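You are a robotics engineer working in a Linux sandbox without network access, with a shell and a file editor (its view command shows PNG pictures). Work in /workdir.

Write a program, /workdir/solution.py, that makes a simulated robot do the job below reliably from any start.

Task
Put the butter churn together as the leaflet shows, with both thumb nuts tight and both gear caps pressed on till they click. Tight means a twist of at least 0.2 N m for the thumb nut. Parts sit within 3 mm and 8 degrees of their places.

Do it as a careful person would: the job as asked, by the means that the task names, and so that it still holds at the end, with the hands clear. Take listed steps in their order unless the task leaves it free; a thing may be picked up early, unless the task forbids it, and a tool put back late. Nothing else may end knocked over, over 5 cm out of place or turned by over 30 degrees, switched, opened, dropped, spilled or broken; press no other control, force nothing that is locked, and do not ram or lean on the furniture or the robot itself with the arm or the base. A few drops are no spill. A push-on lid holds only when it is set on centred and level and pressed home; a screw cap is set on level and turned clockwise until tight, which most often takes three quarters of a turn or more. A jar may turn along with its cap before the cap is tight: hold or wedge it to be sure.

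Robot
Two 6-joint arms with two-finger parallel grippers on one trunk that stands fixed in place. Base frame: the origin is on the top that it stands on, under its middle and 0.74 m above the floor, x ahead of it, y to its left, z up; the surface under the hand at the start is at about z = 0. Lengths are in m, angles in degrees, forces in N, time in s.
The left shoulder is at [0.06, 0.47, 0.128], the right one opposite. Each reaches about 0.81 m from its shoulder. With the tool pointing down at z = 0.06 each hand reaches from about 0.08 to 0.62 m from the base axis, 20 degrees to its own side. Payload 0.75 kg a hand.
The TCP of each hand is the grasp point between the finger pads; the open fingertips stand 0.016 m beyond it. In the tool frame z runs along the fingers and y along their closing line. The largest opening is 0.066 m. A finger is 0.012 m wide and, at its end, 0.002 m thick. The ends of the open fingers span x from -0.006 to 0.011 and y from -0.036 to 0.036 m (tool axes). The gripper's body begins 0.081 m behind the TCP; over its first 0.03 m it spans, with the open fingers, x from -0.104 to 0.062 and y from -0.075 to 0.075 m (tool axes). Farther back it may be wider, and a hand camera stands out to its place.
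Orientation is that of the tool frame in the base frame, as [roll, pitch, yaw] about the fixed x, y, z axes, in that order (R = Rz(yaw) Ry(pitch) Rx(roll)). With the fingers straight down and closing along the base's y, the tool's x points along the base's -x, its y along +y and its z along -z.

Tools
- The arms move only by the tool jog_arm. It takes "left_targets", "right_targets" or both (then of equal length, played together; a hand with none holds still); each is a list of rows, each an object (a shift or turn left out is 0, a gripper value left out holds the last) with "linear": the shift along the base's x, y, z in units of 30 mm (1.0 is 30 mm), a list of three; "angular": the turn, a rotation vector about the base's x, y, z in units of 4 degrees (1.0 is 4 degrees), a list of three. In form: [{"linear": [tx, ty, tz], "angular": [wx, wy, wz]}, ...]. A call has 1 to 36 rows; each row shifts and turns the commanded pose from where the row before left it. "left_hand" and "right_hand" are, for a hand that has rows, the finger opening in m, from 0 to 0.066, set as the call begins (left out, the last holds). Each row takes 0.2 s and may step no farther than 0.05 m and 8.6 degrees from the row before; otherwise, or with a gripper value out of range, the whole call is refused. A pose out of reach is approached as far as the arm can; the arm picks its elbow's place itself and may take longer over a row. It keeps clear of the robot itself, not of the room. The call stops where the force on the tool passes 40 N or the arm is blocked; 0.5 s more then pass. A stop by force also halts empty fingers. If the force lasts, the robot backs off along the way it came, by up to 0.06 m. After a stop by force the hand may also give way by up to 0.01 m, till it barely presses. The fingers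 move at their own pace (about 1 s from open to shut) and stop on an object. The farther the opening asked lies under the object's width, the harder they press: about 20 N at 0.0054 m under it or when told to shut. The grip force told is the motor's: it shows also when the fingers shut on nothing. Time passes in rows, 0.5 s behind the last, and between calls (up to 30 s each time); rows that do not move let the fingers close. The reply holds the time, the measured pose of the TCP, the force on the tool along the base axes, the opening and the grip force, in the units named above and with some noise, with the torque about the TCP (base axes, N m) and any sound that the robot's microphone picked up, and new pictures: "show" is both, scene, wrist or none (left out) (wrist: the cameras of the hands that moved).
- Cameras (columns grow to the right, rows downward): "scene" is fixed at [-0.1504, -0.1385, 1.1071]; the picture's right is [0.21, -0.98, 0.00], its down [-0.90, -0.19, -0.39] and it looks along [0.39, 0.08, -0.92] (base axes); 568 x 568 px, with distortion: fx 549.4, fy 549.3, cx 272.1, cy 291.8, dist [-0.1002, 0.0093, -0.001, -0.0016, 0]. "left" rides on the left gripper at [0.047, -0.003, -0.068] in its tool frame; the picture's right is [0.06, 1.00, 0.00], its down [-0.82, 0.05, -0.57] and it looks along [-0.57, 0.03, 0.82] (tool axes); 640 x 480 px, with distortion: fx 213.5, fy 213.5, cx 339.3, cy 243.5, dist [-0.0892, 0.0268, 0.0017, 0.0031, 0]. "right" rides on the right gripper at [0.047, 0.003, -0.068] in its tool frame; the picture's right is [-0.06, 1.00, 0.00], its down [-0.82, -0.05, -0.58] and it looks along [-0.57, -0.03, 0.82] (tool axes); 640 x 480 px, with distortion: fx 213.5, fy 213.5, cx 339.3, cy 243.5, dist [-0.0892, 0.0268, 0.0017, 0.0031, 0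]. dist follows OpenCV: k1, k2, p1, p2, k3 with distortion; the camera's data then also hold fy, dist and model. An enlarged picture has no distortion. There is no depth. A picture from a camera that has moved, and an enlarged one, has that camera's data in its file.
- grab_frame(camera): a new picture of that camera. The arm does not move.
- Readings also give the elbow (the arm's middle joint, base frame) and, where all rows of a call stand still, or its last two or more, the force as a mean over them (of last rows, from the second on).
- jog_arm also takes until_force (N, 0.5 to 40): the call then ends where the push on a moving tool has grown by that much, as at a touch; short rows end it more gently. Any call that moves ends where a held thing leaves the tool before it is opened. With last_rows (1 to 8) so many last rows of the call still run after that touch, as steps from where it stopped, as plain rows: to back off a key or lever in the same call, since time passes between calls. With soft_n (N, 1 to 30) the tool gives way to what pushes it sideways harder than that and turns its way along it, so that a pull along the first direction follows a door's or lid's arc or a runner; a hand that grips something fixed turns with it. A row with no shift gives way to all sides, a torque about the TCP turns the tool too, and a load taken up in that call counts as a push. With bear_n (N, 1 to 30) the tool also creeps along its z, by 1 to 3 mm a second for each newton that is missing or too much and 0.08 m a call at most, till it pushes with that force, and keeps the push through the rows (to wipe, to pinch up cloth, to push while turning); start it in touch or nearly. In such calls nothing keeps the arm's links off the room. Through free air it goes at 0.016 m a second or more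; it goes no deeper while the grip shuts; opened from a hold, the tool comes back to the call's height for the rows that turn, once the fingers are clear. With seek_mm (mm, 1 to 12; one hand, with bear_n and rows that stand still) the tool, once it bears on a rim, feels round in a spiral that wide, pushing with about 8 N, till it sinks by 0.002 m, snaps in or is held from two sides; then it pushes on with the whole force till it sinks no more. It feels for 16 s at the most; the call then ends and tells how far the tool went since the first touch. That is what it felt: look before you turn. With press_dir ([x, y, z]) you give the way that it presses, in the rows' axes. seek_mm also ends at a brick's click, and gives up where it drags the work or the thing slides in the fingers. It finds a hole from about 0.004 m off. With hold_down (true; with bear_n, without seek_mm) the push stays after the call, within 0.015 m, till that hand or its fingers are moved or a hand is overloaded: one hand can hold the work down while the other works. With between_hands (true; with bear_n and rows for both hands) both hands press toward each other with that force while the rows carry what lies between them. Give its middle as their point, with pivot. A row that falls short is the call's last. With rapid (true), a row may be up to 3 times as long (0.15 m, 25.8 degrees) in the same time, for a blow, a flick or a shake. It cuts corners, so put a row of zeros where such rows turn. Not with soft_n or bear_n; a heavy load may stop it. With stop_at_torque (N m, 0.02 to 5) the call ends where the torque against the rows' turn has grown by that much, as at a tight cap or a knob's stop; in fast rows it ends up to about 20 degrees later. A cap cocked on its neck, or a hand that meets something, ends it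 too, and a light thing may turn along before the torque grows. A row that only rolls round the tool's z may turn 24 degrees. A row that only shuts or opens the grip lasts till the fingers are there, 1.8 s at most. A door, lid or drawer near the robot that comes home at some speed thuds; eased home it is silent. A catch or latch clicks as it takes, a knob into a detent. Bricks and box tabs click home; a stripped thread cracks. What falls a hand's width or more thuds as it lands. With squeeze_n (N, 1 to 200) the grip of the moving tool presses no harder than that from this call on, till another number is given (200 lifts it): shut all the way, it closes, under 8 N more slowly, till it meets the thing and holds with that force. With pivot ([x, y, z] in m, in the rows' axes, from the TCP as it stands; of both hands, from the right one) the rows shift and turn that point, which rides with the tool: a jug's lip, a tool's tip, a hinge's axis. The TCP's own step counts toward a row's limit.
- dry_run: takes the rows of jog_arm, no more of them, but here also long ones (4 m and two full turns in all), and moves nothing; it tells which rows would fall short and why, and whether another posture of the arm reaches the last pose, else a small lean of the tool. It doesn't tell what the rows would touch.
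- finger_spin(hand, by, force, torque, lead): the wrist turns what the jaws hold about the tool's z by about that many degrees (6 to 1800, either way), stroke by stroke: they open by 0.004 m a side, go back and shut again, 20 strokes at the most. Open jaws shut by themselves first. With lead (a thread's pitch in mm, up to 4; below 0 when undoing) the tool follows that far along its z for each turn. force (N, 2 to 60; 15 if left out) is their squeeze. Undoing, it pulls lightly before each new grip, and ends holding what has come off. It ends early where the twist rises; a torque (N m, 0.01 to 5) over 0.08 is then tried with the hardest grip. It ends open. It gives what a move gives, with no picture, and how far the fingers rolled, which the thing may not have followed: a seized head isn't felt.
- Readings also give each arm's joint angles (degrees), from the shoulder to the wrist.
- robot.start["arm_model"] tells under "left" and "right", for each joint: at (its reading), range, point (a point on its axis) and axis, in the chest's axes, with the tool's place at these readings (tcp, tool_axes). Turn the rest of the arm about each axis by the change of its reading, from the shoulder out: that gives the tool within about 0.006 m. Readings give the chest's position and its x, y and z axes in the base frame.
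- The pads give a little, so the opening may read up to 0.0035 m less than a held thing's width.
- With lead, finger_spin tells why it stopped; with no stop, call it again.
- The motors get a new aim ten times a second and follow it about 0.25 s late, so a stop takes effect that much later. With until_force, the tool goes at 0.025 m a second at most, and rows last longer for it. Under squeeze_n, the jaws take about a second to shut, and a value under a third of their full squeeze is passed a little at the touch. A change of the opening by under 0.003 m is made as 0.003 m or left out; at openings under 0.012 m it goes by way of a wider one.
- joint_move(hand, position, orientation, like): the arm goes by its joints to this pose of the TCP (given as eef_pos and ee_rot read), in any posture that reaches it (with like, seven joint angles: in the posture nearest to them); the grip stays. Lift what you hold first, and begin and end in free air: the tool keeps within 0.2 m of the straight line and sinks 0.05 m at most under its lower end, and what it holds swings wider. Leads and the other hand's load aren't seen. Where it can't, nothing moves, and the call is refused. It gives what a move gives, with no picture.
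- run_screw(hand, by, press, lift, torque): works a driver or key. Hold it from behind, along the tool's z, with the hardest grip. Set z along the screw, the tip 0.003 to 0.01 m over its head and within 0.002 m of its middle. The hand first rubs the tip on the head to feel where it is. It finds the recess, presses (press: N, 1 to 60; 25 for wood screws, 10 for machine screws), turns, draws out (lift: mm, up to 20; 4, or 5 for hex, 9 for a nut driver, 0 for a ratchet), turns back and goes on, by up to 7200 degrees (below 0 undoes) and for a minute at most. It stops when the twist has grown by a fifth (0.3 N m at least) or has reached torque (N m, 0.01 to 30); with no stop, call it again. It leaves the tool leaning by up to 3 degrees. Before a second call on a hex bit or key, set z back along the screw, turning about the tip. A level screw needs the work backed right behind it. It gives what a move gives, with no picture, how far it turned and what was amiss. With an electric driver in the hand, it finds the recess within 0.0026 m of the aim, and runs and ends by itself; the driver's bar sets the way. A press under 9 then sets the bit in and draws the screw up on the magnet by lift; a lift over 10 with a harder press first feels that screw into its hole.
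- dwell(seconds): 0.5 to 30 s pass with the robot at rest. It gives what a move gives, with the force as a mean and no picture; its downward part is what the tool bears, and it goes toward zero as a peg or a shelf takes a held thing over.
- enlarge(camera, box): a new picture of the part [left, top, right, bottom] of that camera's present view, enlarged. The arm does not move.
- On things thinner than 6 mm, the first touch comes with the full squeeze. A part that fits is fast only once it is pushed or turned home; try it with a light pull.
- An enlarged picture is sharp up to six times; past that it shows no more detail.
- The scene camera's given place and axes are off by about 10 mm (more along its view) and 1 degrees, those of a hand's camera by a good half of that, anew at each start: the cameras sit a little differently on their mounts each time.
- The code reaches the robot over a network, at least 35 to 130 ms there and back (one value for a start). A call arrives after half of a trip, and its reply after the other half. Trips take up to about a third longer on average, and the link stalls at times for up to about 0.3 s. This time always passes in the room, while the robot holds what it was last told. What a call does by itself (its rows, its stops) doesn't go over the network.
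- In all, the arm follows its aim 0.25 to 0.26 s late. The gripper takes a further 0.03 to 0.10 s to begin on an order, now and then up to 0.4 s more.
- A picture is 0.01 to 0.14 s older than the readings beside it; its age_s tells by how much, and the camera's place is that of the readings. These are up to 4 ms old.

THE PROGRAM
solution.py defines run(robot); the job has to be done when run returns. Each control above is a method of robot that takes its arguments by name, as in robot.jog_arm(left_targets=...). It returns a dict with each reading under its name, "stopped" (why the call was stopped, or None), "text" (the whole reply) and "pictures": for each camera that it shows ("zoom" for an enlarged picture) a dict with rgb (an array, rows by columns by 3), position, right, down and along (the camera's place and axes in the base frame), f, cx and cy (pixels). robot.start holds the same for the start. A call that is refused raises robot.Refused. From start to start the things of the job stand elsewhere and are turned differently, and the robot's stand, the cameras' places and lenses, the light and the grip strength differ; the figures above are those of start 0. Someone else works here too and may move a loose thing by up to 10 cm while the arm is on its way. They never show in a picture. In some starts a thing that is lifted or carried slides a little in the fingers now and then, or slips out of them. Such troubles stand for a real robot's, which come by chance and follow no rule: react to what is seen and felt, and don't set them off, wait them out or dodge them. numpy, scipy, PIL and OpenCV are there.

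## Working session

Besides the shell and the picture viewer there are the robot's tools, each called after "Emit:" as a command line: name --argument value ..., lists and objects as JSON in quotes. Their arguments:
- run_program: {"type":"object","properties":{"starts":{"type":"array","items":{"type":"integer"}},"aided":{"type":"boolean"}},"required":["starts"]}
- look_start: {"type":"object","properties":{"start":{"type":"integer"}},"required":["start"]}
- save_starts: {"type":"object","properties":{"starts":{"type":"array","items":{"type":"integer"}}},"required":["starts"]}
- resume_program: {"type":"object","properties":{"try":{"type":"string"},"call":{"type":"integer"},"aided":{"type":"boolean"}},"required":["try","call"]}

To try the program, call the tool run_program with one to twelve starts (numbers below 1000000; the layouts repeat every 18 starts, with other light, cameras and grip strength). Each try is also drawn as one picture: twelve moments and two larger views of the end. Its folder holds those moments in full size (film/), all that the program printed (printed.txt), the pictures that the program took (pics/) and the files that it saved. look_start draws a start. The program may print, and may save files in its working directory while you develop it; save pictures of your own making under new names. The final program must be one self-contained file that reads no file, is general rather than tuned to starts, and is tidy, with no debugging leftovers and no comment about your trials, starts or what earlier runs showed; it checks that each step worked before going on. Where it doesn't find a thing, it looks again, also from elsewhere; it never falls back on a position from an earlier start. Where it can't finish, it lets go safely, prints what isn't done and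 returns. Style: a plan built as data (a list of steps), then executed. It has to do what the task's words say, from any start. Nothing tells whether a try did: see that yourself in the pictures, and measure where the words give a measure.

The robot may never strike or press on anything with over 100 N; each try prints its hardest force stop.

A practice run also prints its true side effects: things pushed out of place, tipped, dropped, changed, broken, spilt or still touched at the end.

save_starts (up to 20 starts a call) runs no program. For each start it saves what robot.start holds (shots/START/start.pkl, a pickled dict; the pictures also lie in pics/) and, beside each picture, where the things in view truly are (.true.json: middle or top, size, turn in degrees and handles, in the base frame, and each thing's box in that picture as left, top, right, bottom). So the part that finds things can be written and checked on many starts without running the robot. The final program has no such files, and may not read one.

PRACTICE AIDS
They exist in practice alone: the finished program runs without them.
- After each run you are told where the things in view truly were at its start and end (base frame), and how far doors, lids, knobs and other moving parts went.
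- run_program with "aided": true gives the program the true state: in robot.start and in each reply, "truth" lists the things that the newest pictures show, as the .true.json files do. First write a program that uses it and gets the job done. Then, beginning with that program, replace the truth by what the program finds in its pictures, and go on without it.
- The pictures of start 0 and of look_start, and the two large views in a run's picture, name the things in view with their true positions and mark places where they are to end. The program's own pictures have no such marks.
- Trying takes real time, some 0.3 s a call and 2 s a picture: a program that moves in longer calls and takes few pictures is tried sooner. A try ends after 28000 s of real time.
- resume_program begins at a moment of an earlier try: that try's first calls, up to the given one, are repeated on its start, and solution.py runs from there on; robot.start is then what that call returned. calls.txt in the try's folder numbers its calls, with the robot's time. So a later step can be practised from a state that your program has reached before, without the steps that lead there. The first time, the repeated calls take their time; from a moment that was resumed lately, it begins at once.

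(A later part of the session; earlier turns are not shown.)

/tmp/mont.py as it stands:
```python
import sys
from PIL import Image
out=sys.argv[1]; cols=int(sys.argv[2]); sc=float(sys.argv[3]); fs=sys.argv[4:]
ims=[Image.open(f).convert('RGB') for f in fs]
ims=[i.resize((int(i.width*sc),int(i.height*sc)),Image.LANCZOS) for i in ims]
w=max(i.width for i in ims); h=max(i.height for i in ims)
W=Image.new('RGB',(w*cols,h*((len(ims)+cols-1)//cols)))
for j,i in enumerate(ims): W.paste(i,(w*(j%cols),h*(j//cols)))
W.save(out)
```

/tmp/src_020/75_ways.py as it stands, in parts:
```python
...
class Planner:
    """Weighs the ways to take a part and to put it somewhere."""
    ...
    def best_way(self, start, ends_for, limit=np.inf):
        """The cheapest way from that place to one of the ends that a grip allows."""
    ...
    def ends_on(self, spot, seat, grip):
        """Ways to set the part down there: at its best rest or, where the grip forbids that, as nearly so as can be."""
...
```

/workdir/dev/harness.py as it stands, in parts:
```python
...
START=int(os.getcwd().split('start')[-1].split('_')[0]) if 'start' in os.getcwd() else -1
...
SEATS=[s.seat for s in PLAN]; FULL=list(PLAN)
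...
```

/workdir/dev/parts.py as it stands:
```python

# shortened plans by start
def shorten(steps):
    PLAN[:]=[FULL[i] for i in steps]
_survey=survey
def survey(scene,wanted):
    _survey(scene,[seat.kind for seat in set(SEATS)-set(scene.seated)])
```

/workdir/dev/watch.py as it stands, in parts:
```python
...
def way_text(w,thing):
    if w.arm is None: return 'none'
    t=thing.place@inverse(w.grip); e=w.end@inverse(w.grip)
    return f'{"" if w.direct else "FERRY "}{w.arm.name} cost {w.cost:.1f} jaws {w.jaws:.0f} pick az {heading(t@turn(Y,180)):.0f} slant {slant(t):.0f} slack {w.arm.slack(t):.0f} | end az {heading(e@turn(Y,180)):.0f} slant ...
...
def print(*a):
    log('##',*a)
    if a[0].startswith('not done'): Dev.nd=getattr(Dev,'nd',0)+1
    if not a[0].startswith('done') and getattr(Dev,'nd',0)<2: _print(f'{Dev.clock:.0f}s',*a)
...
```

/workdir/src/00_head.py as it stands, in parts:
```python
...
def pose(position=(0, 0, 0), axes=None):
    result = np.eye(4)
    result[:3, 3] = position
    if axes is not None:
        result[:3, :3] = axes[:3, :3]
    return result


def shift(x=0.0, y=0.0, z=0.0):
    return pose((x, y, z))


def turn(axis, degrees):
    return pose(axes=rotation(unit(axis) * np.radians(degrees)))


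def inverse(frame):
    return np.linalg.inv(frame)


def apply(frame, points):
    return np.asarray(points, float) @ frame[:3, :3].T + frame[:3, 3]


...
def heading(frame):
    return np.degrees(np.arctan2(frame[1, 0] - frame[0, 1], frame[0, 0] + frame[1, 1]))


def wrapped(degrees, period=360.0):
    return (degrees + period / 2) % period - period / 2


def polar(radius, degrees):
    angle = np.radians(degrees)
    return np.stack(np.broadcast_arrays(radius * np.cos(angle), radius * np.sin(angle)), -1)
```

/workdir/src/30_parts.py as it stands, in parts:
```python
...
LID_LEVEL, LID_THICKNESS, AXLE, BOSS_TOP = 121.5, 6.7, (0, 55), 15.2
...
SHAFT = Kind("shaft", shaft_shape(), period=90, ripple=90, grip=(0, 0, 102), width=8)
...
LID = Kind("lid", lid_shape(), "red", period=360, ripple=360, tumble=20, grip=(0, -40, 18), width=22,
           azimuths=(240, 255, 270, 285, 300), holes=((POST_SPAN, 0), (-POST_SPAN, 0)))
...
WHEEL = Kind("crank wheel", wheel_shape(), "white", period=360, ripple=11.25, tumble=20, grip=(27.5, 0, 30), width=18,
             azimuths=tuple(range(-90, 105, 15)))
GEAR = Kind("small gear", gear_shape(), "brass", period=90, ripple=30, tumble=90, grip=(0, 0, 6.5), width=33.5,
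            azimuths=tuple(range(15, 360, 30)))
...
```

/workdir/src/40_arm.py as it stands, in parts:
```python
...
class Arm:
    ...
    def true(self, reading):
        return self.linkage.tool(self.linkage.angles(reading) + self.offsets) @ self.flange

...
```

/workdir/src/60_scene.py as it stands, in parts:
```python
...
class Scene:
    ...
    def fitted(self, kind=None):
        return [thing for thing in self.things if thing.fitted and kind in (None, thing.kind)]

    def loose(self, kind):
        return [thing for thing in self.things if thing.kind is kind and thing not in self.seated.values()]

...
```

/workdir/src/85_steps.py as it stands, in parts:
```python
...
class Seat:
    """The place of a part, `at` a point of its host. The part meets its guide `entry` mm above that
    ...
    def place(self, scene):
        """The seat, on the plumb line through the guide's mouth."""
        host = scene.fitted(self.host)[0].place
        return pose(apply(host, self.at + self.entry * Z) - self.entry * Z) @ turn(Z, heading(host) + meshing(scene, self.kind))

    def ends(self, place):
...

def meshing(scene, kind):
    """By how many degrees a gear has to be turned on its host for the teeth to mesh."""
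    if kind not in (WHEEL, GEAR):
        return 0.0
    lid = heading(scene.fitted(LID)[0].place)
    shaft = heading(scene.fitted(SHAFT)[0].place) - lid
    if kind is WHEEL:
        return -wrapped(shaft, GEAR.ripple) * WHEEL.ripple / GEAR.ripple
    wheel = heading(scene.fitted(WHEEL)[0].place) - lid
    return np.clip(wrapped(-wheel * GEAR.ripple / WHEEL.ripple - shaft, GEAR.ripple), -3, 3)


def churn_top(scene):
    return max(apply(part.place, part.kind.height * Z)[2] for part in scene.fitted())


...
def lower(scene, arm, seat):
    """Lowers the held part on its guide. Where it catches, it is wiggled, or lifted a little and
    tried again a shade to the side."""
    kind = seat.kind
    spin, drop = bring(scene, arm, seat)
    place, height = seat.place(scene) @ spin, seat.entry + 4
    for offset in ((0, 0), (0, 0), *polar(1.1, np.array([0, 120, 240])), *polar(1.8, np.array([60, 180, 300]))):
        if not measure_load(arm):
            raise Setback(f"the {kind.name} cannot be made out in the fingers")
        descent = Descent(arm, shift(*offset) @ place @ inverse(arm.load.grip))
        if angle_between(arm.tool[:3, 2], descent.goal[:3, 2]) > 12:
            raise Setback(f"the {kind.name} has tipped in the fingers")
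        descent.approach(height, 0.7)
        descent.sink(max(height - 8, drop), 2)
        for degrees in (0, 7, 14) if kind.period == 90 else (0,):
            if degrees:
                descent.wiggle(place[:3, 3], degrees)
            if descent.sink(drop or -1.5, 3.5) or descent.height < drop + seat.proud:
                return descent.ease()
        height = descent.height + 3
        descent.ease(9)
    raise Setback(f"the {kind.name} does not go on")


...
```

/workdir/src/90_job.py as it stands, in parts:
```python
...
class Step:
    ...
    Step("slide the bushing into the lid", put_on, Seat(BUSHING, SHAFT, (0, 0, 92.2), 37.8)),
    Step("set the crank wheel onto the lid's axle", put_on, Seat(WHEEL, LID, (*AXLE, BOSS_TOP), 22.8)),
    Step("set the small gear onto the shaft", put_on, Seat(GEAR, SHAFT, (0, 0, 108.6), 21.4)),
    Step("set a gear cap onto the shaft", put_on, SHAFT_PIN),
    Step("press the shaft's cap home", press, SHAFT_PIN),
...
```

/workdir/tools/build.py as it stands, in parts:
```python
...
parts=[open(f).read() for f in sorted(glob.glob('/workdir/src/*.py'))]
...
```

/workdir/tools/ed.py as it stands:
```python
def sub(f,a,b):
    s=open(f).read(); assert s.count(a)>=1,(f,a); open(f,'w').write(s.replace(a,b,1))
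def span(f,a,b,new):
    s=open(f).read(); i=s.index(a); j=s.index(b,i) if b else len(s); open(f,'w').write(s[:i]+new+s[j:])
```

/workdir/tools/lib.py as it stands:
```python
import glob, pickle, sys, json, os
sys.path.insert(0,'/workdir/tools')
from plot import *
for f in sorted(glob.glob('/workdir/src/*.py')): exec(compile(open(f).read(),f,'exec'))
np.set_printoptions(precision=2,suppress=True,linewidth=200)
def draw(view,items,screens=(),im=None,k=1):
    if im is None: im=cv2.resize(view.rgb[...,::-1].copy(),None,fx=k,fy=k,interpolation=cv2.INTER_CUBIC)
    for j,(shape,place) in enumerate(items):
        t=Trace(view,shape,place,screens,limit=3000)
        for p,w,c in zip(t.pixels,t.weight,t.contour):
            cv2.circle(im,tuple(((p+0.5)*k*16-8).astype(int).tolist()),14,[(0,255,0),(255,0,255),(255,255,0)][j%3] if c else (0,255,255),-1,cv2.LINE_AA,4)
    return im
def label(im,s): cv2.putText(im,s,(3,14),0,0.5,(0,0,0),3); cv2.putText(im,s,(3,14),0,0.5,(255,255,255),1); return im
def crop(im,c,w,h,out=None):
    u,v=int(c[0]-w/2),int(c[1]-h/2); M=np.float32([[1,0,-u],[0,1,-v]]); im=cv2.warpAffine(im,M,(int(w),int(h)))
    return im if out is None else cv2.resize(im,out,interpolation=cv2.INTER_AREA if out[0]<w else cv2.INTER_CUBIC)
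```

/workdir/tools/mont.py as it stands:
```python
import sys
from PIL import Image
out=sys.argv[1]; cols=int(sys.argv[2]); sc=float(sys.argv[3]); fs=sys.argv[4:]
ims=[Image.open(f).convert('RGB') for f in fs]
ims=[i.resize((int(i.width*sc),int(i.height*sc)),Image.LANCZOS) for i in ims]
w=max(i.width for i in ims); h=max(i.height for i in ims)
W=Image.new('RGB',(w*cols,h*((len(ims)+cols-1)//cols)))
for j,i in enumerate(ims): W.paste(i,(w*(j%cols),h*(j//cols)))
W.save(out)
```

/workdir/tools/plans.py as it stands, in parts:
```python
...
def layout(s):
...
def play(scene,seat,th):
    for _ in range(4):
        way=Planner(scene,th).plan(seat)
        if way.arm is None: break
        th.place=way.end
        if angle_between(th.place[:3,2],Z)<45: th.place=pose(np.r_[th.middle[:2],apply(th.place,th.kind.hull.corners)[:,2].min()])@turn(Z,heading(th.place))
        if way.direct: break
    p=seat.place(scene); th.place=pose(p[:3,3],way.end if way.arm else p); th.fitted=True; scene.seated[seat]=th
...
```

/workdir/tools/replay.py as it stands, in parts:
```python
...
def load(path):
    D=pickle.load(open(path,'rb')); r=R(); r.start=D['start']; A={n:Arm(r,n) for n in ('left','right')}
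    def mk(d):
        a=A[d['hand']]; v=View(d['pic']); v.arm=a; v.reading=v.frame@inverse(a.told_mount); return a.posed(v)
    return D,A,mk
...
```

```bash
cd /workdir; ls shots/1/pics; python3 tools/mont.py /tmp/m.png 2 1.3 shots/1/pics/000_scene.png shots/4/pics/000_scene.png shots/7/pics/000_scene.png shots/14/pics/000_scene.png
```

```text
000_left.json
000_left.png
000_left.true.json
000_right.json
000_right.png
000_right.true.json
000_scene.json
000_scene.png
000_scene.true.json
```

View /tmp/m.png

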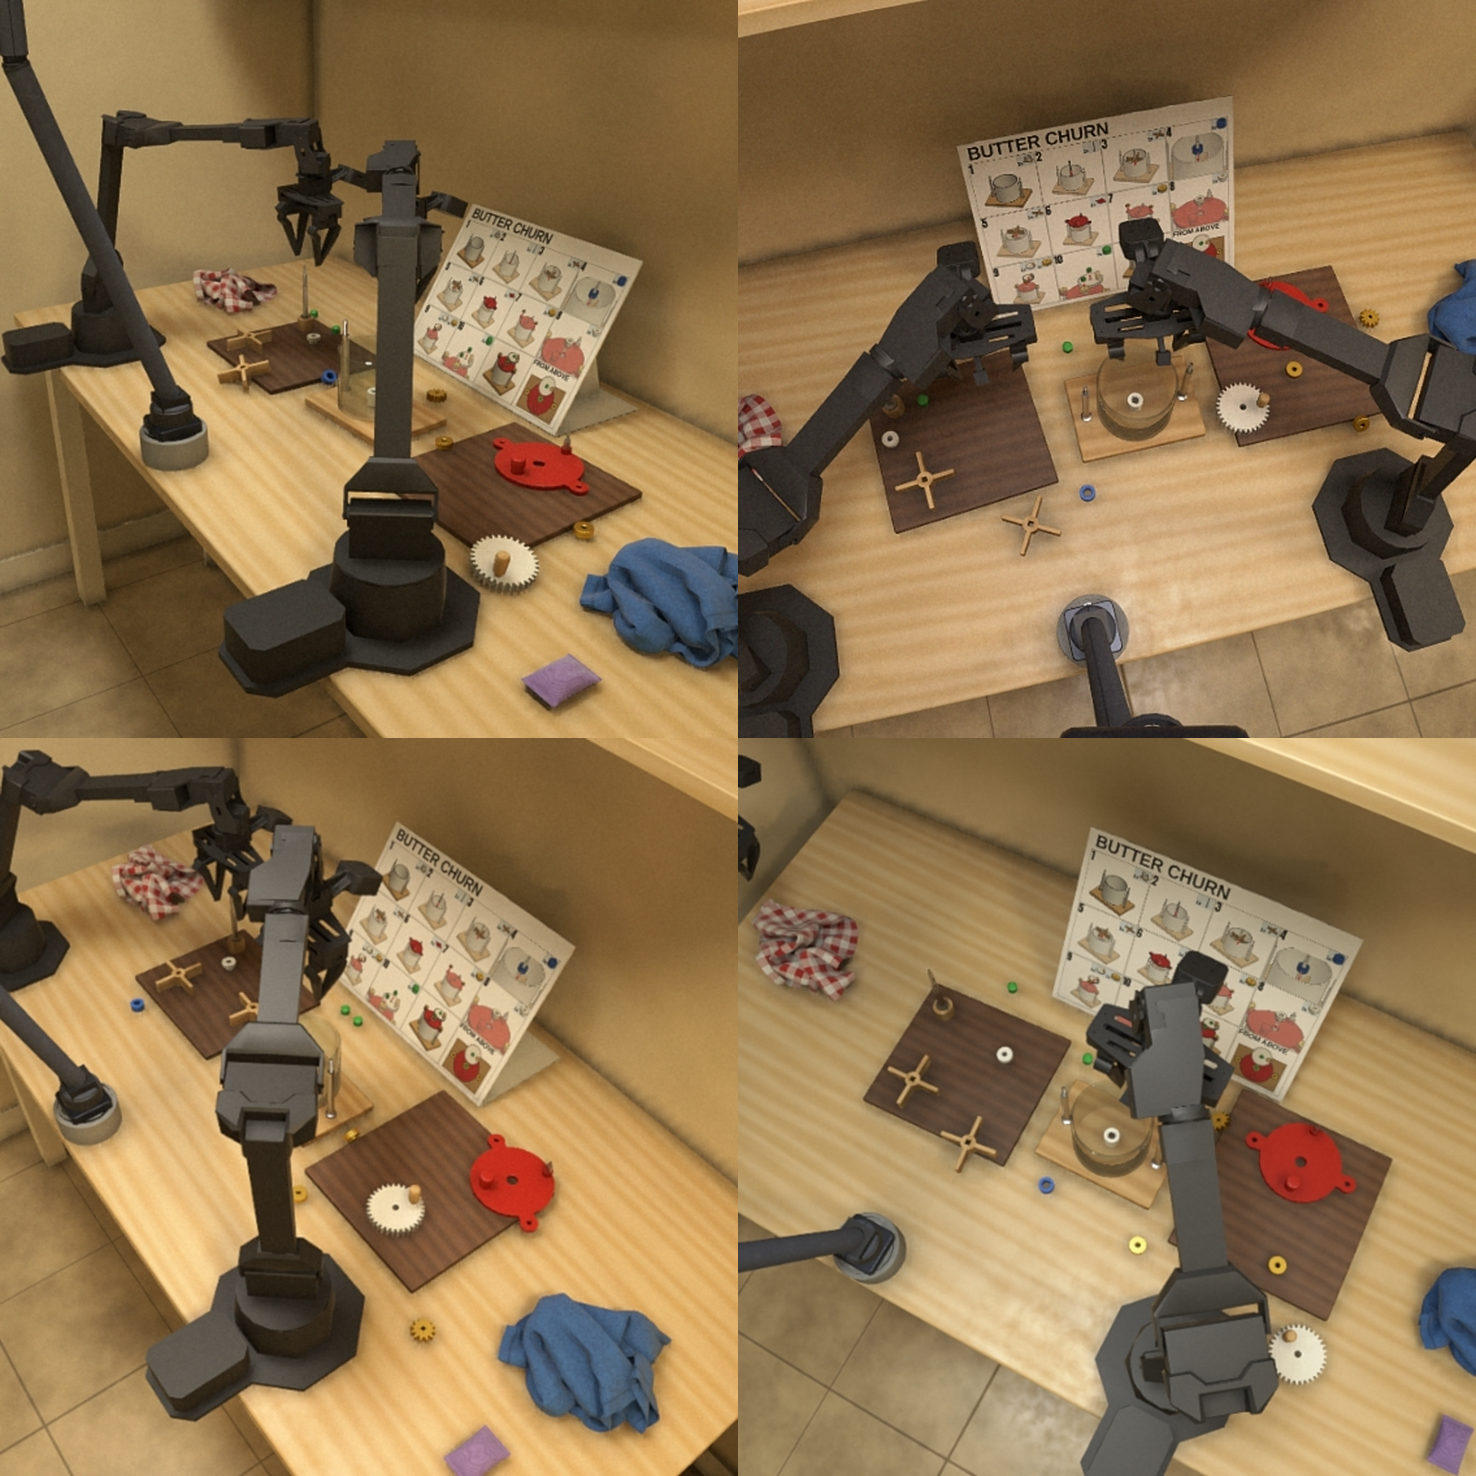

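```bash
cd /workdir; cat > /tmp/t1.py <<'EOF'
exec(open('/workdir/tools/plans.py').read().split("if __name__")[0])
scene=layout(1)
T=json.load(open('/workdir/shots/1/pics/000_scene.true.json')); T=T if isinstance(T,list) else T['things']
for t in T: print(t['name'],t['centre'],t['yaw'],t['tilt'],t['size'])
gear=scene.loose(GEAR)[0]
for seat in dict.fromkeys(SEATS):
    p=Planner(scene,gear); spot=np.array([200,-100,0.]); place=shift(325,-51,134)
    w=p.best_way(gear.place,lambda g:p.ends_on(spot,place,g)); print('before',seat.kind.name,way_text(w,gear))
    if seat.kind is GEAR: break
    if scene.loose(seat.kind): play(scene,seat,scene.loose(seat.kind)[0])
EOF
python3 /tmp/t1.py | grep -v WAY
```

```text
churn stand [0.325, -0.051, 0.072] -86.0 0 [0.2, 0.14, 0.144]
dasher shaft [0.413, 0.32, 0.081] -90.0 0 [0.021, 0.021, 0.13]
churn paddle [0.278, 0.298, 0.023] -90.0 0 [0.092, 0.092, 0.022]
churn paddle [0.205, 0.177, 0.02] 67.0 13 [0.092, 0.092, 0.022]
paddle spacer [0.328, 0.094, 0.012] 2.0 40 [0.024, 0.023, 0.014]
churn lid [0.419, -0.336, 0.031] -89.0 0 [0.183, 0.126, 0.038]
shaft bushing [0.387, 0.246, 0.02] 159.0 0 [0.025, 0.025, 0.016]
small gear [0.451, -0.054, 0.006] 40.0 0 [0.034, 0.034, 0.012]
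crank wheel [0.219, -0.491, 0.031] -148.0 12 [0.084, 0.084, 0.046]
gear cap [0.477, 0.396, 0.007] 162.0 0 [0.017, 0.017, 0.014]
thumb nut [0.34, -0.215, 0.019] 81.0 0 [0.027, 0.026, 0.014]
gear cap [0.452, 0.269, 0.019] 93.0 0 [0.017, 0.017, 0.014]
thumb nut [0.36, -0.484, 0.007] 39.0 0 [0.027, 0.026, 0.014]
dasher board [0.338, 0.235, 0.018] -90.0 0 [0.26, 0.24, 0.036]
churn leaflet [0.621, -0.059, 0.133] -92.0 0 [0.42, 0.193, 0.265]
lid board [0.355, -0.338, 0.006] -89.0 0 [0.26, 0.28, 0.012]
before shaft FERRY right cost 15.4 jaws 50 pick az -35 slant 0 slack 7 | end az 165 slant 0 slack 38 at [ 200. -100.    0.]
before paddle FERRY right cost 15.4 jaws 50 pick az -35 slant 0 slack 7 | end az 165 slant 0 slack 38 at [ 200. -100.    0.]
before spacer FERRY right cost 15.4 jaws 50 pick az -35 slant 0 slack 7 | end az 165 slant 0 slack 38 at [ 200. -100.    0.]
before paddle FERRY right cost 15.4 jaws 50 pick az -35 slant 0 slack 7 | end az 165 slant 0 slack 38 at [ 200. -100.    0.]
before lid FERRY right cost 15.4 jaws 50 pick az -35 slant 0 slack 7 | end az 165 slant 0 slack 38 at [ 200. -100.    0.]
before thumb nut FERRY right cost 17.7 jaws 50 pick az -65 slant 20 slack 14 | end az -165 slant 20 slack 31 at [ 200. -100.    0.]
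before thumb nut FERRY right cost 17.7 jaws 50 pick az -65 slant 20 slack 14 | end az -165 slant 20 slack 31 at [ 200. -100.    0.]
before bushing FERRY right cost 17.7 jaws 50 pick az -65 slant 20 slack 14 | end az -165 slant 20 slack 31 at [ 200. -100.    0.]
before crank wheel FERRY right cost 17.7 jaws 50 pick az -65 slant 20 slack 14 | end az -165 slant 20 slack 31 at [ 200. -100.    0.]
before small gear FERRY left cost 31.7 jaws 50 pick az -95 slant 50 slack 16 | end az -45 slant 30 slack 23 at [199. -99.   6.]
```

```bash
cd /workdir; ls runs | head -80; ls runs/00[1-4]*/ | head -60
```

```text
002_start0
003_start0
004_start0
004_start1
004_start2
005_start0
005_start3
006_start0
007_start2
008_start0
008_start12
008_start8
009_start0
009_start1
009_start10
009_start12
009_start14
009_start2
009_start3
009_start4
009_start7
010_start12
010_start5
011_start12
011_start5
012_start12
013_start12
014_start12
015_start12
016_start12
017_start12
018_start12
019_start0
019_start1
019_start12
019_start14
019_start2
019_start3
019_start4
019_start7
020_start0
020_start1
020_start12
020_start14
020_start2
020_start4
021_start12
021_start4
022_start0
022_start12
022_start4
023_start12
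runs/002_start0/:
calls.txt
film
film.png
pics
printed.txt
solution.py

runs/003_start0/:
calls.txt
film
film.png
pics
printed.txt
solution.py

runs/004_start0/:
calls.txt
film
film.png
pics
printed.txt
solution.py

runs/004_start1/:
calls.txt
film
film.png
pics
printed.txt
solution.py

runs/004_start2/:
calls.txt
film
film.png
pics
printed.txt
solution.py
```

```bash
cd /workdir; ls runs/002_start0/pics runs/003_start0/pics runs/004_start0/pics | grep png | head -70; ls pics
```

```text
000_left.png
000_right.png
000_scene.png
001_left.png
001_right.png
001_scene.png
002_zoom.png
003_zoom.png
004_zoom.png
005_zoom.png
006_zoom.png
007_zoom.png
008_zoom.png
009_zoom.png
010_zoom.png
000_left.png
000_right.png
000_scene.png
002_left.png
003_zoom.png
004_zoom.png
008_left.png
011_left.png
013_left.png
014_right.png
017_right.png
020_right.png
023_right.png
000_left.png
000_right.png
000_scene.png
```

```bash
cd /workdir; python3 tools/mont.py /tmp/m.png 3 0.8 runs/002_start0/pics/00[2-9]_zoom.png runs/002_start0/pics/010_zoom.png
```

```text
(no output)
```

View /tmp/m.png

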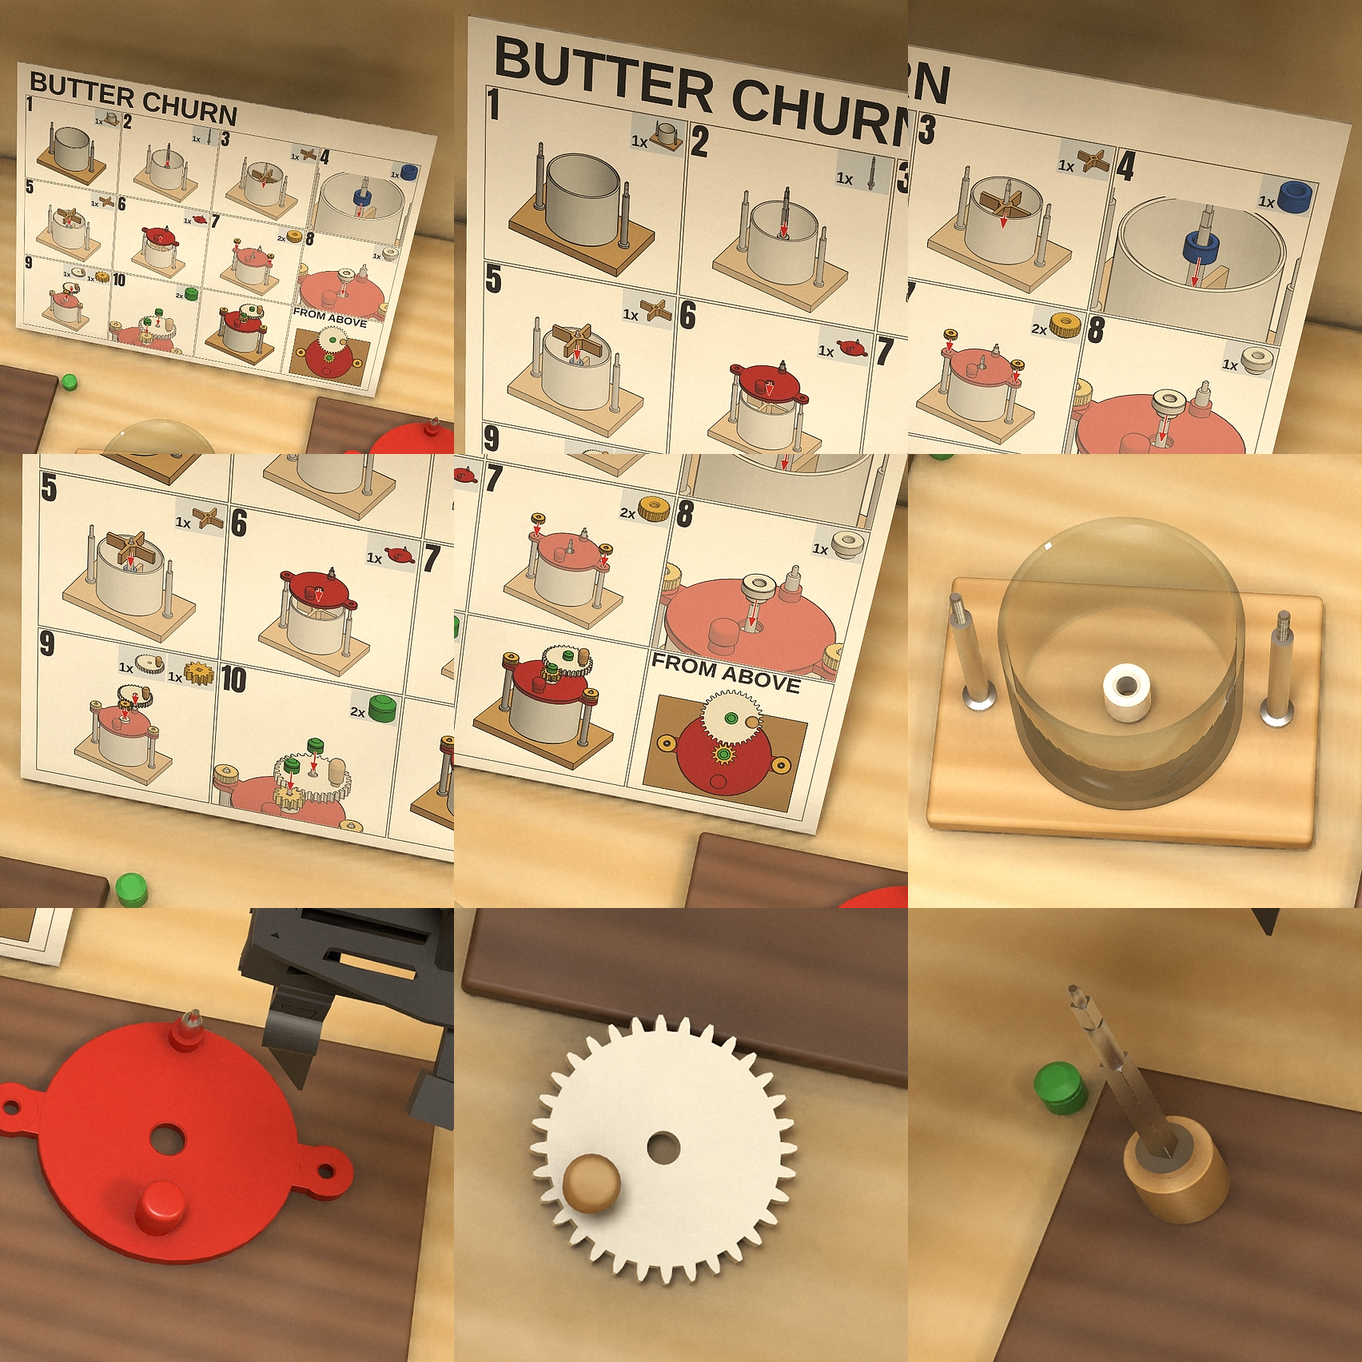

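```bash
cd /workdir; cat > /tmp/u.py <<'EOF'
exec(open('/workdir/tools/ed.py').read())
f='/workdir/src/85_steps.py'
span(f,"def meshing(scene, kind):","def churn_top",'''def meshing(scene):
    """By how many degrees the crank wheel has to be turned on the lid to mesh with the small gear."""
    gear, lid = (heading(scene.fitted(kind)[0].place) for kind in (GEAR, LID))
    return -wrapped(gear - lid, GEAR.ripple) * WHEEL.ripple / GEAR.ripple


''')
sub(f,'''        return pose(apply(host, self.at + self.entry * Z) - self.entry * Z) @ turn(Z, heading(host) + meshing(scene, self.kind))
''','''        spin = heading(host) + (meshing(scene) if self.kind is WHEEL else 0)
        return pose(apply(host, self.at + self.entry * Z) - self.entry * Z) @ turn(Z, spin)
''')
sub(f,'''    for offset in ((0, 0), (0, 0), *polar(1.1, np.array([0, 120, 240])), *polar(1.8, np.array([60, 180, 300]))):
''','''    offsets = (0, 0), (0, 0), *polar(1.1, np.array([0, 120, 240])), *polar(1.8, np.array([60, 180, 300]))
    for offset, phase in zip(offsets, (0, 1.5, -1.5, 3, -3, 4.5, -4.5, 0)):
''')
sub(f,"shift(*offset) @ place @ inverse(arm.load.grip))\n        if angle","shift(*offset) @ place @ turn(Z, phase * (kind is WHEEL)) @ inverse(arm.load.grip))\n        if angle")
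f='/workdir/src/90_job.py'
a='''    Step("set the crank wheel onto the lid's axle", put_on, Seat(WHEEL, LID, (*AXLE, BOSS_TOP), 22.8)),\n'''
b='''    Step("set the small gear onto the shaft", put_on, Seat(GEAR, SHAFT, (0, 0, 108.6), 21.4)),\n'''
sub(f,a+b,b+a)
open('/workdir/dev/parts.py','a').write('''
A=[0,4,9,10,11,12,13,14,15]; B=[4,5,6,7,8]
shorten({12:A,0:A,8:A,15:A,4:B,7:B,3:B,5:B,1:[0,1,2,4,9,10],2:[0,1,4,9,10,12,13],14:[0,4,9,10,11],16:[0,1,2,3,4]}[START])
''')
EOF
python3 /tmp/u.py; python3 tools/plans.py 1 14 7 | grep -E "layout|gear|wheel" | cut -c1-200; python3 tools/mock.py 3 | grep -E "done|setback|Error|CRASH" | wc -l; python3 tools/build.py dev/harness.py dev/watch.py dev/short.py dev/parts.py dev/full.py
```

```text
layout 1 [325. -51.]
[0 0s]   WAY small gear [451. -54.   6.] right cost 17.5 jaws 50 pick az -65 slant 20 slack 14 | end az 169 slant 20 slack 21 at [325. -51. 135.] 0.5s
[0 0s]   WAY crank wheel [ 219. -491.   23.] right cost 9.4 jaws 34 pick az -73 slant 10 slack 19 | end az -11 slant 10 slack 14 at [380. -47. 137.] 0.3s
[0 0s]   WAY gear cap [477. 396.   7.] left cost 12.0 jaws 33 pick az -3 slant 20 slack 17 | end az -56 slant 20 slack 12 at [325. -51. 148.] 0.8s
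[0 0s]   WAY gear cap [452. 269.  19.] left cost 15.5 jaws 33 pick az 48 slant 30 slack 34 | end az -56 slant 30 slack 15 at [380. -47. 150.] 1.0s
layout 14 [ 318. -240.]
[0 0s]   WAY small gear [ 426. -376.    6.] right cost 12.1 jaws 42 pick az -96 slant 10 slack 39 | end az 45 slant 10 slack 41 at [ 318. -240.  135.] 0.1s
[0 0s]   WAY crank wheel [ 156. -624.   23.] right cost 6.8 jaws 34 pick az -29 slant 0 slack 27 | end az -180 slant 0 slack 28 at [ 373. -240.  137.] 0.2s
[0 0s]   WAY gear cap [490.  38.   7.] right cost 16.4 jaws 33 pick az 37 slant 30 slack 10 | end az 45 slant 30 slack 31 at [ 318. -240.  148.] 0.6s
[0 0s]   WAY gear cap [ 430. -139.    7.] right cost 8.5 jaws 33 pick az 65 slant 0 slack 23 | end az 75 slant 0 slack 31 at [ 373. -240.  150.] 0.8s
layout 7 [ 313. -148.]
[0 0s]   WAY small gear [ 195. -597.    6.] right cost 6.3 jaws 50 pick az -36 slant 0 slack 27 | end az 44 slant 0 slack 29 at [ 313. -148.  135.] 0.2s
[0 0s]   WAY crank wheel [ 281. -429.   35.] right cost 6.0 jaws 34 pick az 13 slant 0 slack 41 | end az -61 slant 0 slack 26 at [ 368. -149.  137.] 0.2s
[0 0s]   WAY gear cap [483. -71.   7.] right cost 10.9 jaws 33 pick az 47 slant 10 slack 14 | end az 44 slant 10 slack 33 at [ 313. -148.  148.] 0.4s
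[0 0s]   WAY gear cap [482. -35.   7.] right cost 11.6 jaws 33 pick az 43 slant 20 slack 17 | end az 89 slant 20 slack 31 at [ 368. -149.  149.] 0.5s
16
built 2331 lines
```

Emit:
run_program --starts '[12,0,8,15,4,7,3,5,1,2,14,16]' --aided true

```text
start 12: the simulator could not run this start; take another

start 0: the simulator could not run this start; take another

start 8: the simulator could not run this start; take another

start 15: the simulator could not run this start; take another

start 4: the simulator could not run this start; take another

start 7: the simulator could not run this start; take another

start 3: the program ran to its end; ended at 757 s after 480 calls; force stops 0; side effects: none; picture: runs/024_start3/film.png
truly, at the start (base frame, m): churn stand middle [0.332, -0.002, 0.072], turned -94.0 degrees; dasher shaft middle [0.407, 0.367, 0.081], turned -93.0 degrees; churn paddle middle [0.271, 0.351, 0.023], turned -93.0 degrees; churn paddle middle [0.197, 0.21, 0.022], turned 96.0 degrees; paddle spacer middle [0.321, 0.241, 0.019], turned 100.0 degrees; churn lid middle [0.425, -0.364, 0.031], turned 111.0 degrees; shaft bushing middle [0.364, 0.194, 0.02], turned -93.0 degrees; small gear middle [0.252, -0.287, 0.018], turned 141.0 degrees; crank wheel middle [0.147, -0.244, 0.029], turned -115.0 degrees; gear cap middle [0.459, 0.338, 0.007], turned 91.0 degrees; thumb nut middle [0.256, -0.221, 0.019], turned -105.0 degrees; gear cap middle [0.376, 0.459, 0.008], turned 171.0 degrees; thumb nut middle [0.301, -0.431, 0.01], turned -166.0 degrees; dasher board middle [0.328, 0.285, 0.018], turned -93.0 degrees; churn leaflet middle [0.605, 0.016, 0.133], turned -88.0 degrees; lid board middle [0.333, -0.286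, 0.006], turned -84.0 degrees
truly, at the end (base frame, m): churn stand middle [0.33, 0.0, 0.072], turned -97.0 degrees; dasher shaft middle [0.407, 0.367, 0.081], turned -93.0 degrees; churn paddle middle [0.271, 0.351, 0.023], turned -93.0 degrees; churn paddle middle [0.197, 0.21, 0.022], turned 96.0 degrees; paddle spacer middle [0.321, 0.241, 0.019], turned 100.0 degrees; churn lid middle [0.33, -0.001, 0.137], turned -97.0 degrees; shaft bushing middle [0.364, 0.194, 0.02], turned -93.0 degrees; small gear middle [0.252, -0.287, 0.018], turned 141.0 degrees; crank wheel middle [0.11, -0.163, 0.023], turned -117.0 degrees; gear cap middle [0.459, 0.338, 0.007], turned 91.0 degrees; thumb nut middle [0.34, 0.077, 0.133], turned 116.0 degrees; gear cap middle [0.376, 0.459, 0.008], turned 171.0 degrees; thumb nut middle [0.32, -0.077, 0.133], turned -33.0 degrees; blue t-shirt middle [0.338, -0.616, 0.028], its own corners (two of the hem, then the upper outer ends) [[0.275, -0.598, 0.002], [0.304, -0.685, 0.002], [0.334, -0.712, 0.001], [0.294, -0.534, 0.001]], the middle of its top edge [0.438, -0.637, 0.002], 20% lying open; sachet middle [0.138, -0.62, 0.011], turned -90.0 degrees; napkin middle [0.383, 0.66, 0.022], its own corners [[0.382, 0.554, 0.001], [0.323, 0.622, 0.001], [0.45, 0.739, 0.001], [0.407, 0.665, 0.043]], 23% lying open
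end 756.7 s 480 calls

start 5: the program ran to its end; ended at 766 s after 591 calls; force stops 0; side effects: none; picture: runs/024_start5/film.png
truly, at the start (base frame, m): churn stand middle [0.295, 0.0, 0.072], turned -90.0 degrees; dasher shaft middle [0.354, 0.361, 0.081], turned -84.0 degrees; churn paddle middle [0.222, 0.325, 0.023], turned -84.0 degrees; churn paddle middle [0.212, 0.164, 0.023], turned 0.0 degrees; paddle spacer middle [0.117, 0.277, 0.007], turned 102.0 degrees; churn lid middle [0.355, -0.331, 0.031], turned -88.0 degrees; shaft bushing middle [0.309, 0.224, 0.02], turned -160.0 degrees; small gear middle [0.25, -0.439, 0.006], turned -168.0 degrees; crank wheel middle [0.198, -0.168, 0.035], turned -15.0 degrees; gear cap middle [0.369, 0.28, 0.019], turned 20.0 degrees; thumb nut middle [0.127, -0.348, 0.007], turned 164.0 degrees; gear cap middle [0.399, 0.057, 0.007], turned -44.0 degrees; thumb nut middle [0.21, -0.273, 0.019], turned -103.0 degrees; dasher board middle [0.288, 0.269, 0.018], turned -84.0 degrees; churn leaflet middle [0.572, 0.016, 0.133], turned -88.0 degrees; lid board middle [0.308, -0.265, 0.006], turned -90.0 degrees
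truly, at the end (base frame, m): churn stand middle [0.294, -0.004, 0.072], turned -90.0 degrees; dasher shaft middle [0.354, 0.361, 0.081], turned -84.0 degrees; churn paddle middle [0.222, 0.325, 0.023], turned -84.0 degrees; churn paddle middle [0.212, 0.164, 0.023], turned 0.0 degrees; paddle spacer middle [0.117, 0.277, 0.007], turned 102.0 degrees; churn lid middle [0.294, -0.004, 0.137], turned -90.0 degrees; shaft bushing middle [0.309, 0.224, 0.02], turned -160.0 degrees; small gear middle [0.25, -0.439, 0.006], turned -168.0 degrees; crank wheel middle [0.198, -0.168, 0.035], turned -15.0 degrees; gear cap middle [0.369, 0.28, 0.019], turned 20.0 degrees; thumb nut middle [0.294, -0.082, 0.133], turned 143.0 degrees; gear cap middle [0.399, 0.057, 0.007], turned -44.0 degrees; thumb nut middle [0.295, 0.074, 0.133], turned -7.0 degrees; blue t-shirt middle [0.288, -0.616, 0.028], its own corners (two of the hem, then the upper outer ends) [[0.225, -0.598, 0.002], [0.254, -0.685, 0.002], [0.284, -0.712, 0.001], [0.244, -0.534, 0.001]], the middle of its top edge [0.388, -0.637, 0.002], 20% lying open; sachet middle [0.088, -0.62, 0.011], turned -90.0 degrees; dasher board middle [0.288, 0.269, 0.018], turned -84.0 degrees
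46s setback (set the lid onto the posts): the lid is not where it was seen
end 765.5 s 591 calls

start 1: the simulator could not run this start; take another

start 2: the simulator could not run this start; take another

start 14: the program did not end by itself; ended at 72 s after 34 calls; force stops 0; side effects: none; picture: runs/024_start14/film.png
truly, at the start (base frame, m): churn stand middle [0.318, -0.24, 0.072], turned -90.0 degrees; dasher shaft middle [0.394, 0.112, 0.081], turned -88.0 degrees; churn paddle middle [0.26, 0.086, 0.023], turned -88.0 degrees; churn paddle middle [0.21, -0.048, 0.023], turned 97.0 degrees; paddle spacer middle [0.211, -0.183, 0.007], turned -24.0 degrees; churn lid middle [0.423, -0.515, 0.031], turned -90.0 degrees; shaft bushing middle [0.368, -0.021, 0.02], turned 169.0 degrees; small gear middle [0.426, -0.376, 0.014], turned -51.0 degrees; crank wheel middle [0.156, -0.624, 0.023], turned 61.0 degrees; gear cap middle [0.49, 0.038, 0.007], turned 97.0 degrees; thumb nut middle [0.257, -0.545, 0.019], turned 160.0 degrees; gear cap middle [0.43, -0.139, 0.007], turned 170.0 degrees; thumb nut middle [0.192, -0.349, 0.007], turned -104.0 degrees; napkin middle [0.383, 0.41, 0.022], its own corners [[0.382, 0.304, 0.001], [0.323, 0.372, 0.001], [0.45, 0.489, 0.001], [0.407, 0.415, 0.043]], 23% lying open; lid board middle [0.358, -0.515, 0.006], turned -90.0 degrees; churn leaflet middle [0.603, -0.24, 0.133], turned -90.0 degrees
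truly, at the end (base frame, m): churn stand middle [0.318, -0.24, 0.072], turned -90.0 degrees; dasher shaft middle [0.394, 0.112, 0.081], turned -88.0 degrees; churn paddle middle [0.26, 0.086, 0.023], turned -88.0 degrees; churn paddle middle [0.21, -0.048, 0.023], turned 97.0 degrees; paddle spacer middle [0.211, -0.183, 0.007], turned -24.0 degrees; churn lid middle [0.423, -0.515, 0.031], turned -90.0 degrees; shaft bushing middle [0.368, -0.021, 0.02], turned 169.0 degrees; small gear middle [0.426, -0.376, 0.014], turned -51.0 degrees; crank wheel middle [0.156, -0.624, 0.023], turned 61.0 degrees; gear cap middle [0.49, 0.038, 0.007], turned 97.0 degrees; thumb nut middle [0.257, -0.545, 0.019], turned 160.0 degrees; gear cap middle [0.43, -0.139, 0.007], turned 170.0 degrees; thumb nut middle [0.192, -0.349, 0.007], turned -104.0 degrees; dasher board middle [0.322, 0.025, 0.018], turned -88.0 degrees; napkin middle [0.383, 0.41, 0.022], its own corners [[0.382, 0.304, 0.001], [0.323, 0.372, 0.001], [0.45, 0.489, 0.001], [0.407, 0.415, 0.043]], 23% lying open; churn leaflet middle [0.603, -0.24, 0.133], turned -90.0 degrees

start 16: the program did not end by itself; ended at 39 s after 33 calls; force stops 0; side effects: none; picture: runs/024_start16/film.png
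truly, at the start (base frame, m): churn stand middle [0.303, -0.047, 0.072], turned -77.0 degrees; dasher shaft middle [0.402, 0.326, 0.081], turned -91.0 degrees; churn paddle middle [0.267, 0.307, 0.023], turned -91.0 degrees; churn paddle middle [0.187, 0.162, 0.019], turned 38.0 degrees; paddle spacer middle [0.364, 0.347, 0.019], turned -151.0 degrees; churn lid middle [0.451, -0.417, 0.031], turned -156.0 degrees; shaft bushing middle [0.33, 0.196, 0.02], turned -91.0 degrees; small gear middle [0.126, -0.12, 0.006], turned -179.0 degrees; crank wheel middle [0.244, -0.369, 0.035], turned -123.0 degrees; gear cap middle [0.403, 0.283, 0.019], turned 60.0 degrees; thumb nut middle [0.203, -0.468, 0.007], turned -3.0 degrees; gear cap middle [0.484, 0.327, 0.007], turned 66.0 degrees; thumb nut middle [0.41, -0.203, 0.019], turned -107.0 degrees; dasher board middle [0.326, 0.243, 0.018], turned -91.0 degrees; churn leaflet middle [0.621, -0.031, 0.133], turned -90.0 degrees; lid board middle [0.358, -0.315, 0.006], turned -90.0 degrees
truly, at the end (base frame, m): churn stand middle [0.303, -0.047, 0.072], turned -77.0 degrees; dasher shaft middle [0.402, 0.326, 0.081], turned -91.0 degrees; churn paddle middle [0.267, 0.307, 0.023], turned -91.0 degrees; churn paddle middle [0.187, 0.162, 0.019], turned 38.0 degrees; paddle spacer middle [0.364, 0.347, 0.019], turned -151.0 degrees; churn lid middle [0.451, -0.417, 0.031], turned -156.0 degrees; shaft bushing middle [0.33, 0.196, 0.02], turned -91.0 degrees; small gear middle [0.126, -0.12, 0.006], turned -179.0 degrees; crank wheel middle [0.244, -0.369, 0.035], turned -123.0 degrees; gear cap middle [0.403, 0.283, 0.019], turned 60.0 degrees; thumb nut middle [0.203, -0.468, 0.007], turned -3.0 degrees;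 gear cap middle [0.484, 0.327, 0.007], turned 66.0 degrees; thumb nut middle [0.41, -0.203, 0.019], turned -107.0 degrees; lid board middle [0.358, -0.315, 0.006], turned -90.0 degrees; napkin middle [0.383, 0.61, 0.022], its own corners [[0.381, 0.504, 0.001], [0.323, 0.572, 0.001], [0.449, 0.689, 0.001], [0.407, 0.615, 0.043]], 23% lying open; dasher board middle [0.326, 0.243, 0.018], turned -91.0 degrees
```

```bash
cd /workdir; free -m; cat /sys/fs/cgroup/memory.max /sys/fs/cgroup/memory.peak /sys/fs/cgroup/memory.events 2>/dev/null; df -h /workdir | tail -1; ls -d runs/024*; for s in 12 0 8 15 4 7 1 2 14 16; do echo "== $s"; ls runs/024_start$s 2>/dev/null | tr '\n' ' '; tail -n 2 runs/024_start$s/log.txt | cut -c1-200; tail -n 3 runs/024_start$s/printed.txt; done; dmesg 2>/dev/null | tail -5
```

```text
               total        used        free      shared  buff/cache   available
Mem:            3984         341        3355          13         511        3643
Swap:              0           0           0
/dev/vda        252G  4.1G   78G   6% /
runs/024_start0
runs/024_start1
runs/024_start12
runs/024_start14
runs/024_start15
runs/024_start16
runs/024_start2
runs/024_start3
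runs/024_start4
runs/024_start5
runs/024_start7
runs/024_start8
== 12
log.txt pics printed.txt solution.py survey1.pkl [18 22s]   fingers right 0.93
[33 39s]   calib 0.89 [array([ 1.1, -0.2, -0.1, -2.7, -0.7,  0.1]), array([ 0.9,  0.6, -0.9, -2.2, -0.9, -3.4])] 36s
== 0
log.txt pics printed.txt solution.py survey1.pkl [18 22s]   fingers right 0.91
[33 40s]   calib 0.87 [array([ 0.3, -0.4,  0. , -1.1, -1.1, -1.7]), array([-0.2,  0.3, -0.5, -0.2, -0.3,  2.3])] 37s
== 8
dbg log.txt pics printed.txt solution.py survey1.pkl [33 40s]   calib 0.69 [array([-0.3,  0.2, -0.1,  2.2,  0.4,  1.8]), array([-2.3, -0.5, -0. ,  7. ,  0.5, -0.4])] 2s
[33 40s]   fit find_stand stand s=0.48 n=1990 d= [ 1.2  1.9  0.9 -0.  -0.1  0.7] at [319.1 -34.7   0.9] yaw -89 tilt 0.1
== 15
log.txt pics printed.txt solution.py [3 7s]   fingers left 0.96
[18 21s]   fingers right 0.91
== 4
log.txt pics printed.txt solution.py survey1.pkl [18 23s]   fingers right 0.95
[33 40s]   calib 0.88 [array([ 0.4, -0.1, -0.3, -0.4, -2.1,  1.6]), array([ 0.5, -0.1, -0.2, -1. , -3.5,  1.6])] 35s
== 7
dbg log.txt pics printed.txt solution.py survey1.pkl [33 39s]   calib 0.79 [array([ 1.3, -0.2, -0.2, -2.5, -0.2, -1.4]), array([ 1.1, -0.2,  0. , -2.3, -1.8,  0.4])] 2s
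[33 39s]   fit find_stand stand s=0.45 n=1823 d= [-115.4 -173.1   -0.4    0.2    0.   -24.6] at [ 318.4 -148.    -0.4] yaw -91 tilt 0.2
== 1
dbg log.txt pics printed.txt solution.py survey1.pkl [33 40s]   calib 0.85 [array([-0.9, -0.2,  0.1,  1.8, -1.2, -1.2]), array([ 0.4,  0.2, -0.3, -2.3,  1.3, -0.2])] 2s
[33 40s]   fit find_stand stand s=0.48 n=1966 d= [-102.4 -166.3   -0.8    0.1    0.2   -8.2] at [324.9 -53.3  -0.8] yaw -86 tilt 0.2
== 2
dbg log.txt pics printed.txt solution.py survey1.pkl [33 38s]   calib 0.87 [array([ 0.8,  0.2, -0.1, -0. ,  2.3,  5.3]), array([ 1.1,  0.1, -0.1, -1. , -1.5, -0.2])] 2s
[33 38s]   fit find_stand stand s=0.50 n=1978 d= [-150.5 -146.5    0.1    0.1    0.   -13.5] at [326.  -49.9   0.1] yaw -79 tilt 0.1
== 14
calls.txt chart1.png dbg film film.png log.txt pics printed.txt solution.py survey1.pkl [33 38s] STEP 0 stand the shaft in the jar's bearing
[33 38s]   WAY shaft [396. 113.  83.] right cost 20.1 jaws 24 pick az 62 slant 40 slack 12 | end az -30 slant 40 slack 42 at [ 321. -240.   26.] 12.7s
== 16
calls.txt dbg film film.png log.txt pics printed.txt solution.py survey1.pkl [33 39s]   calib 0.78 [array([ 0.7, -0.1, -0.2, -1.7, -0.6,  0.1]), array([ 0.3,  0.3, -0.4, -0.6, -1.2,  1.9])] 2s
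[33 39s]   fit find_stand stand s=0.49 n=1964 d= [-156.3 -174.    -0.1    0.1    0.    -4.6] at [307.9 -47.9  -0.1] yaw -77 tilt 0.1
```

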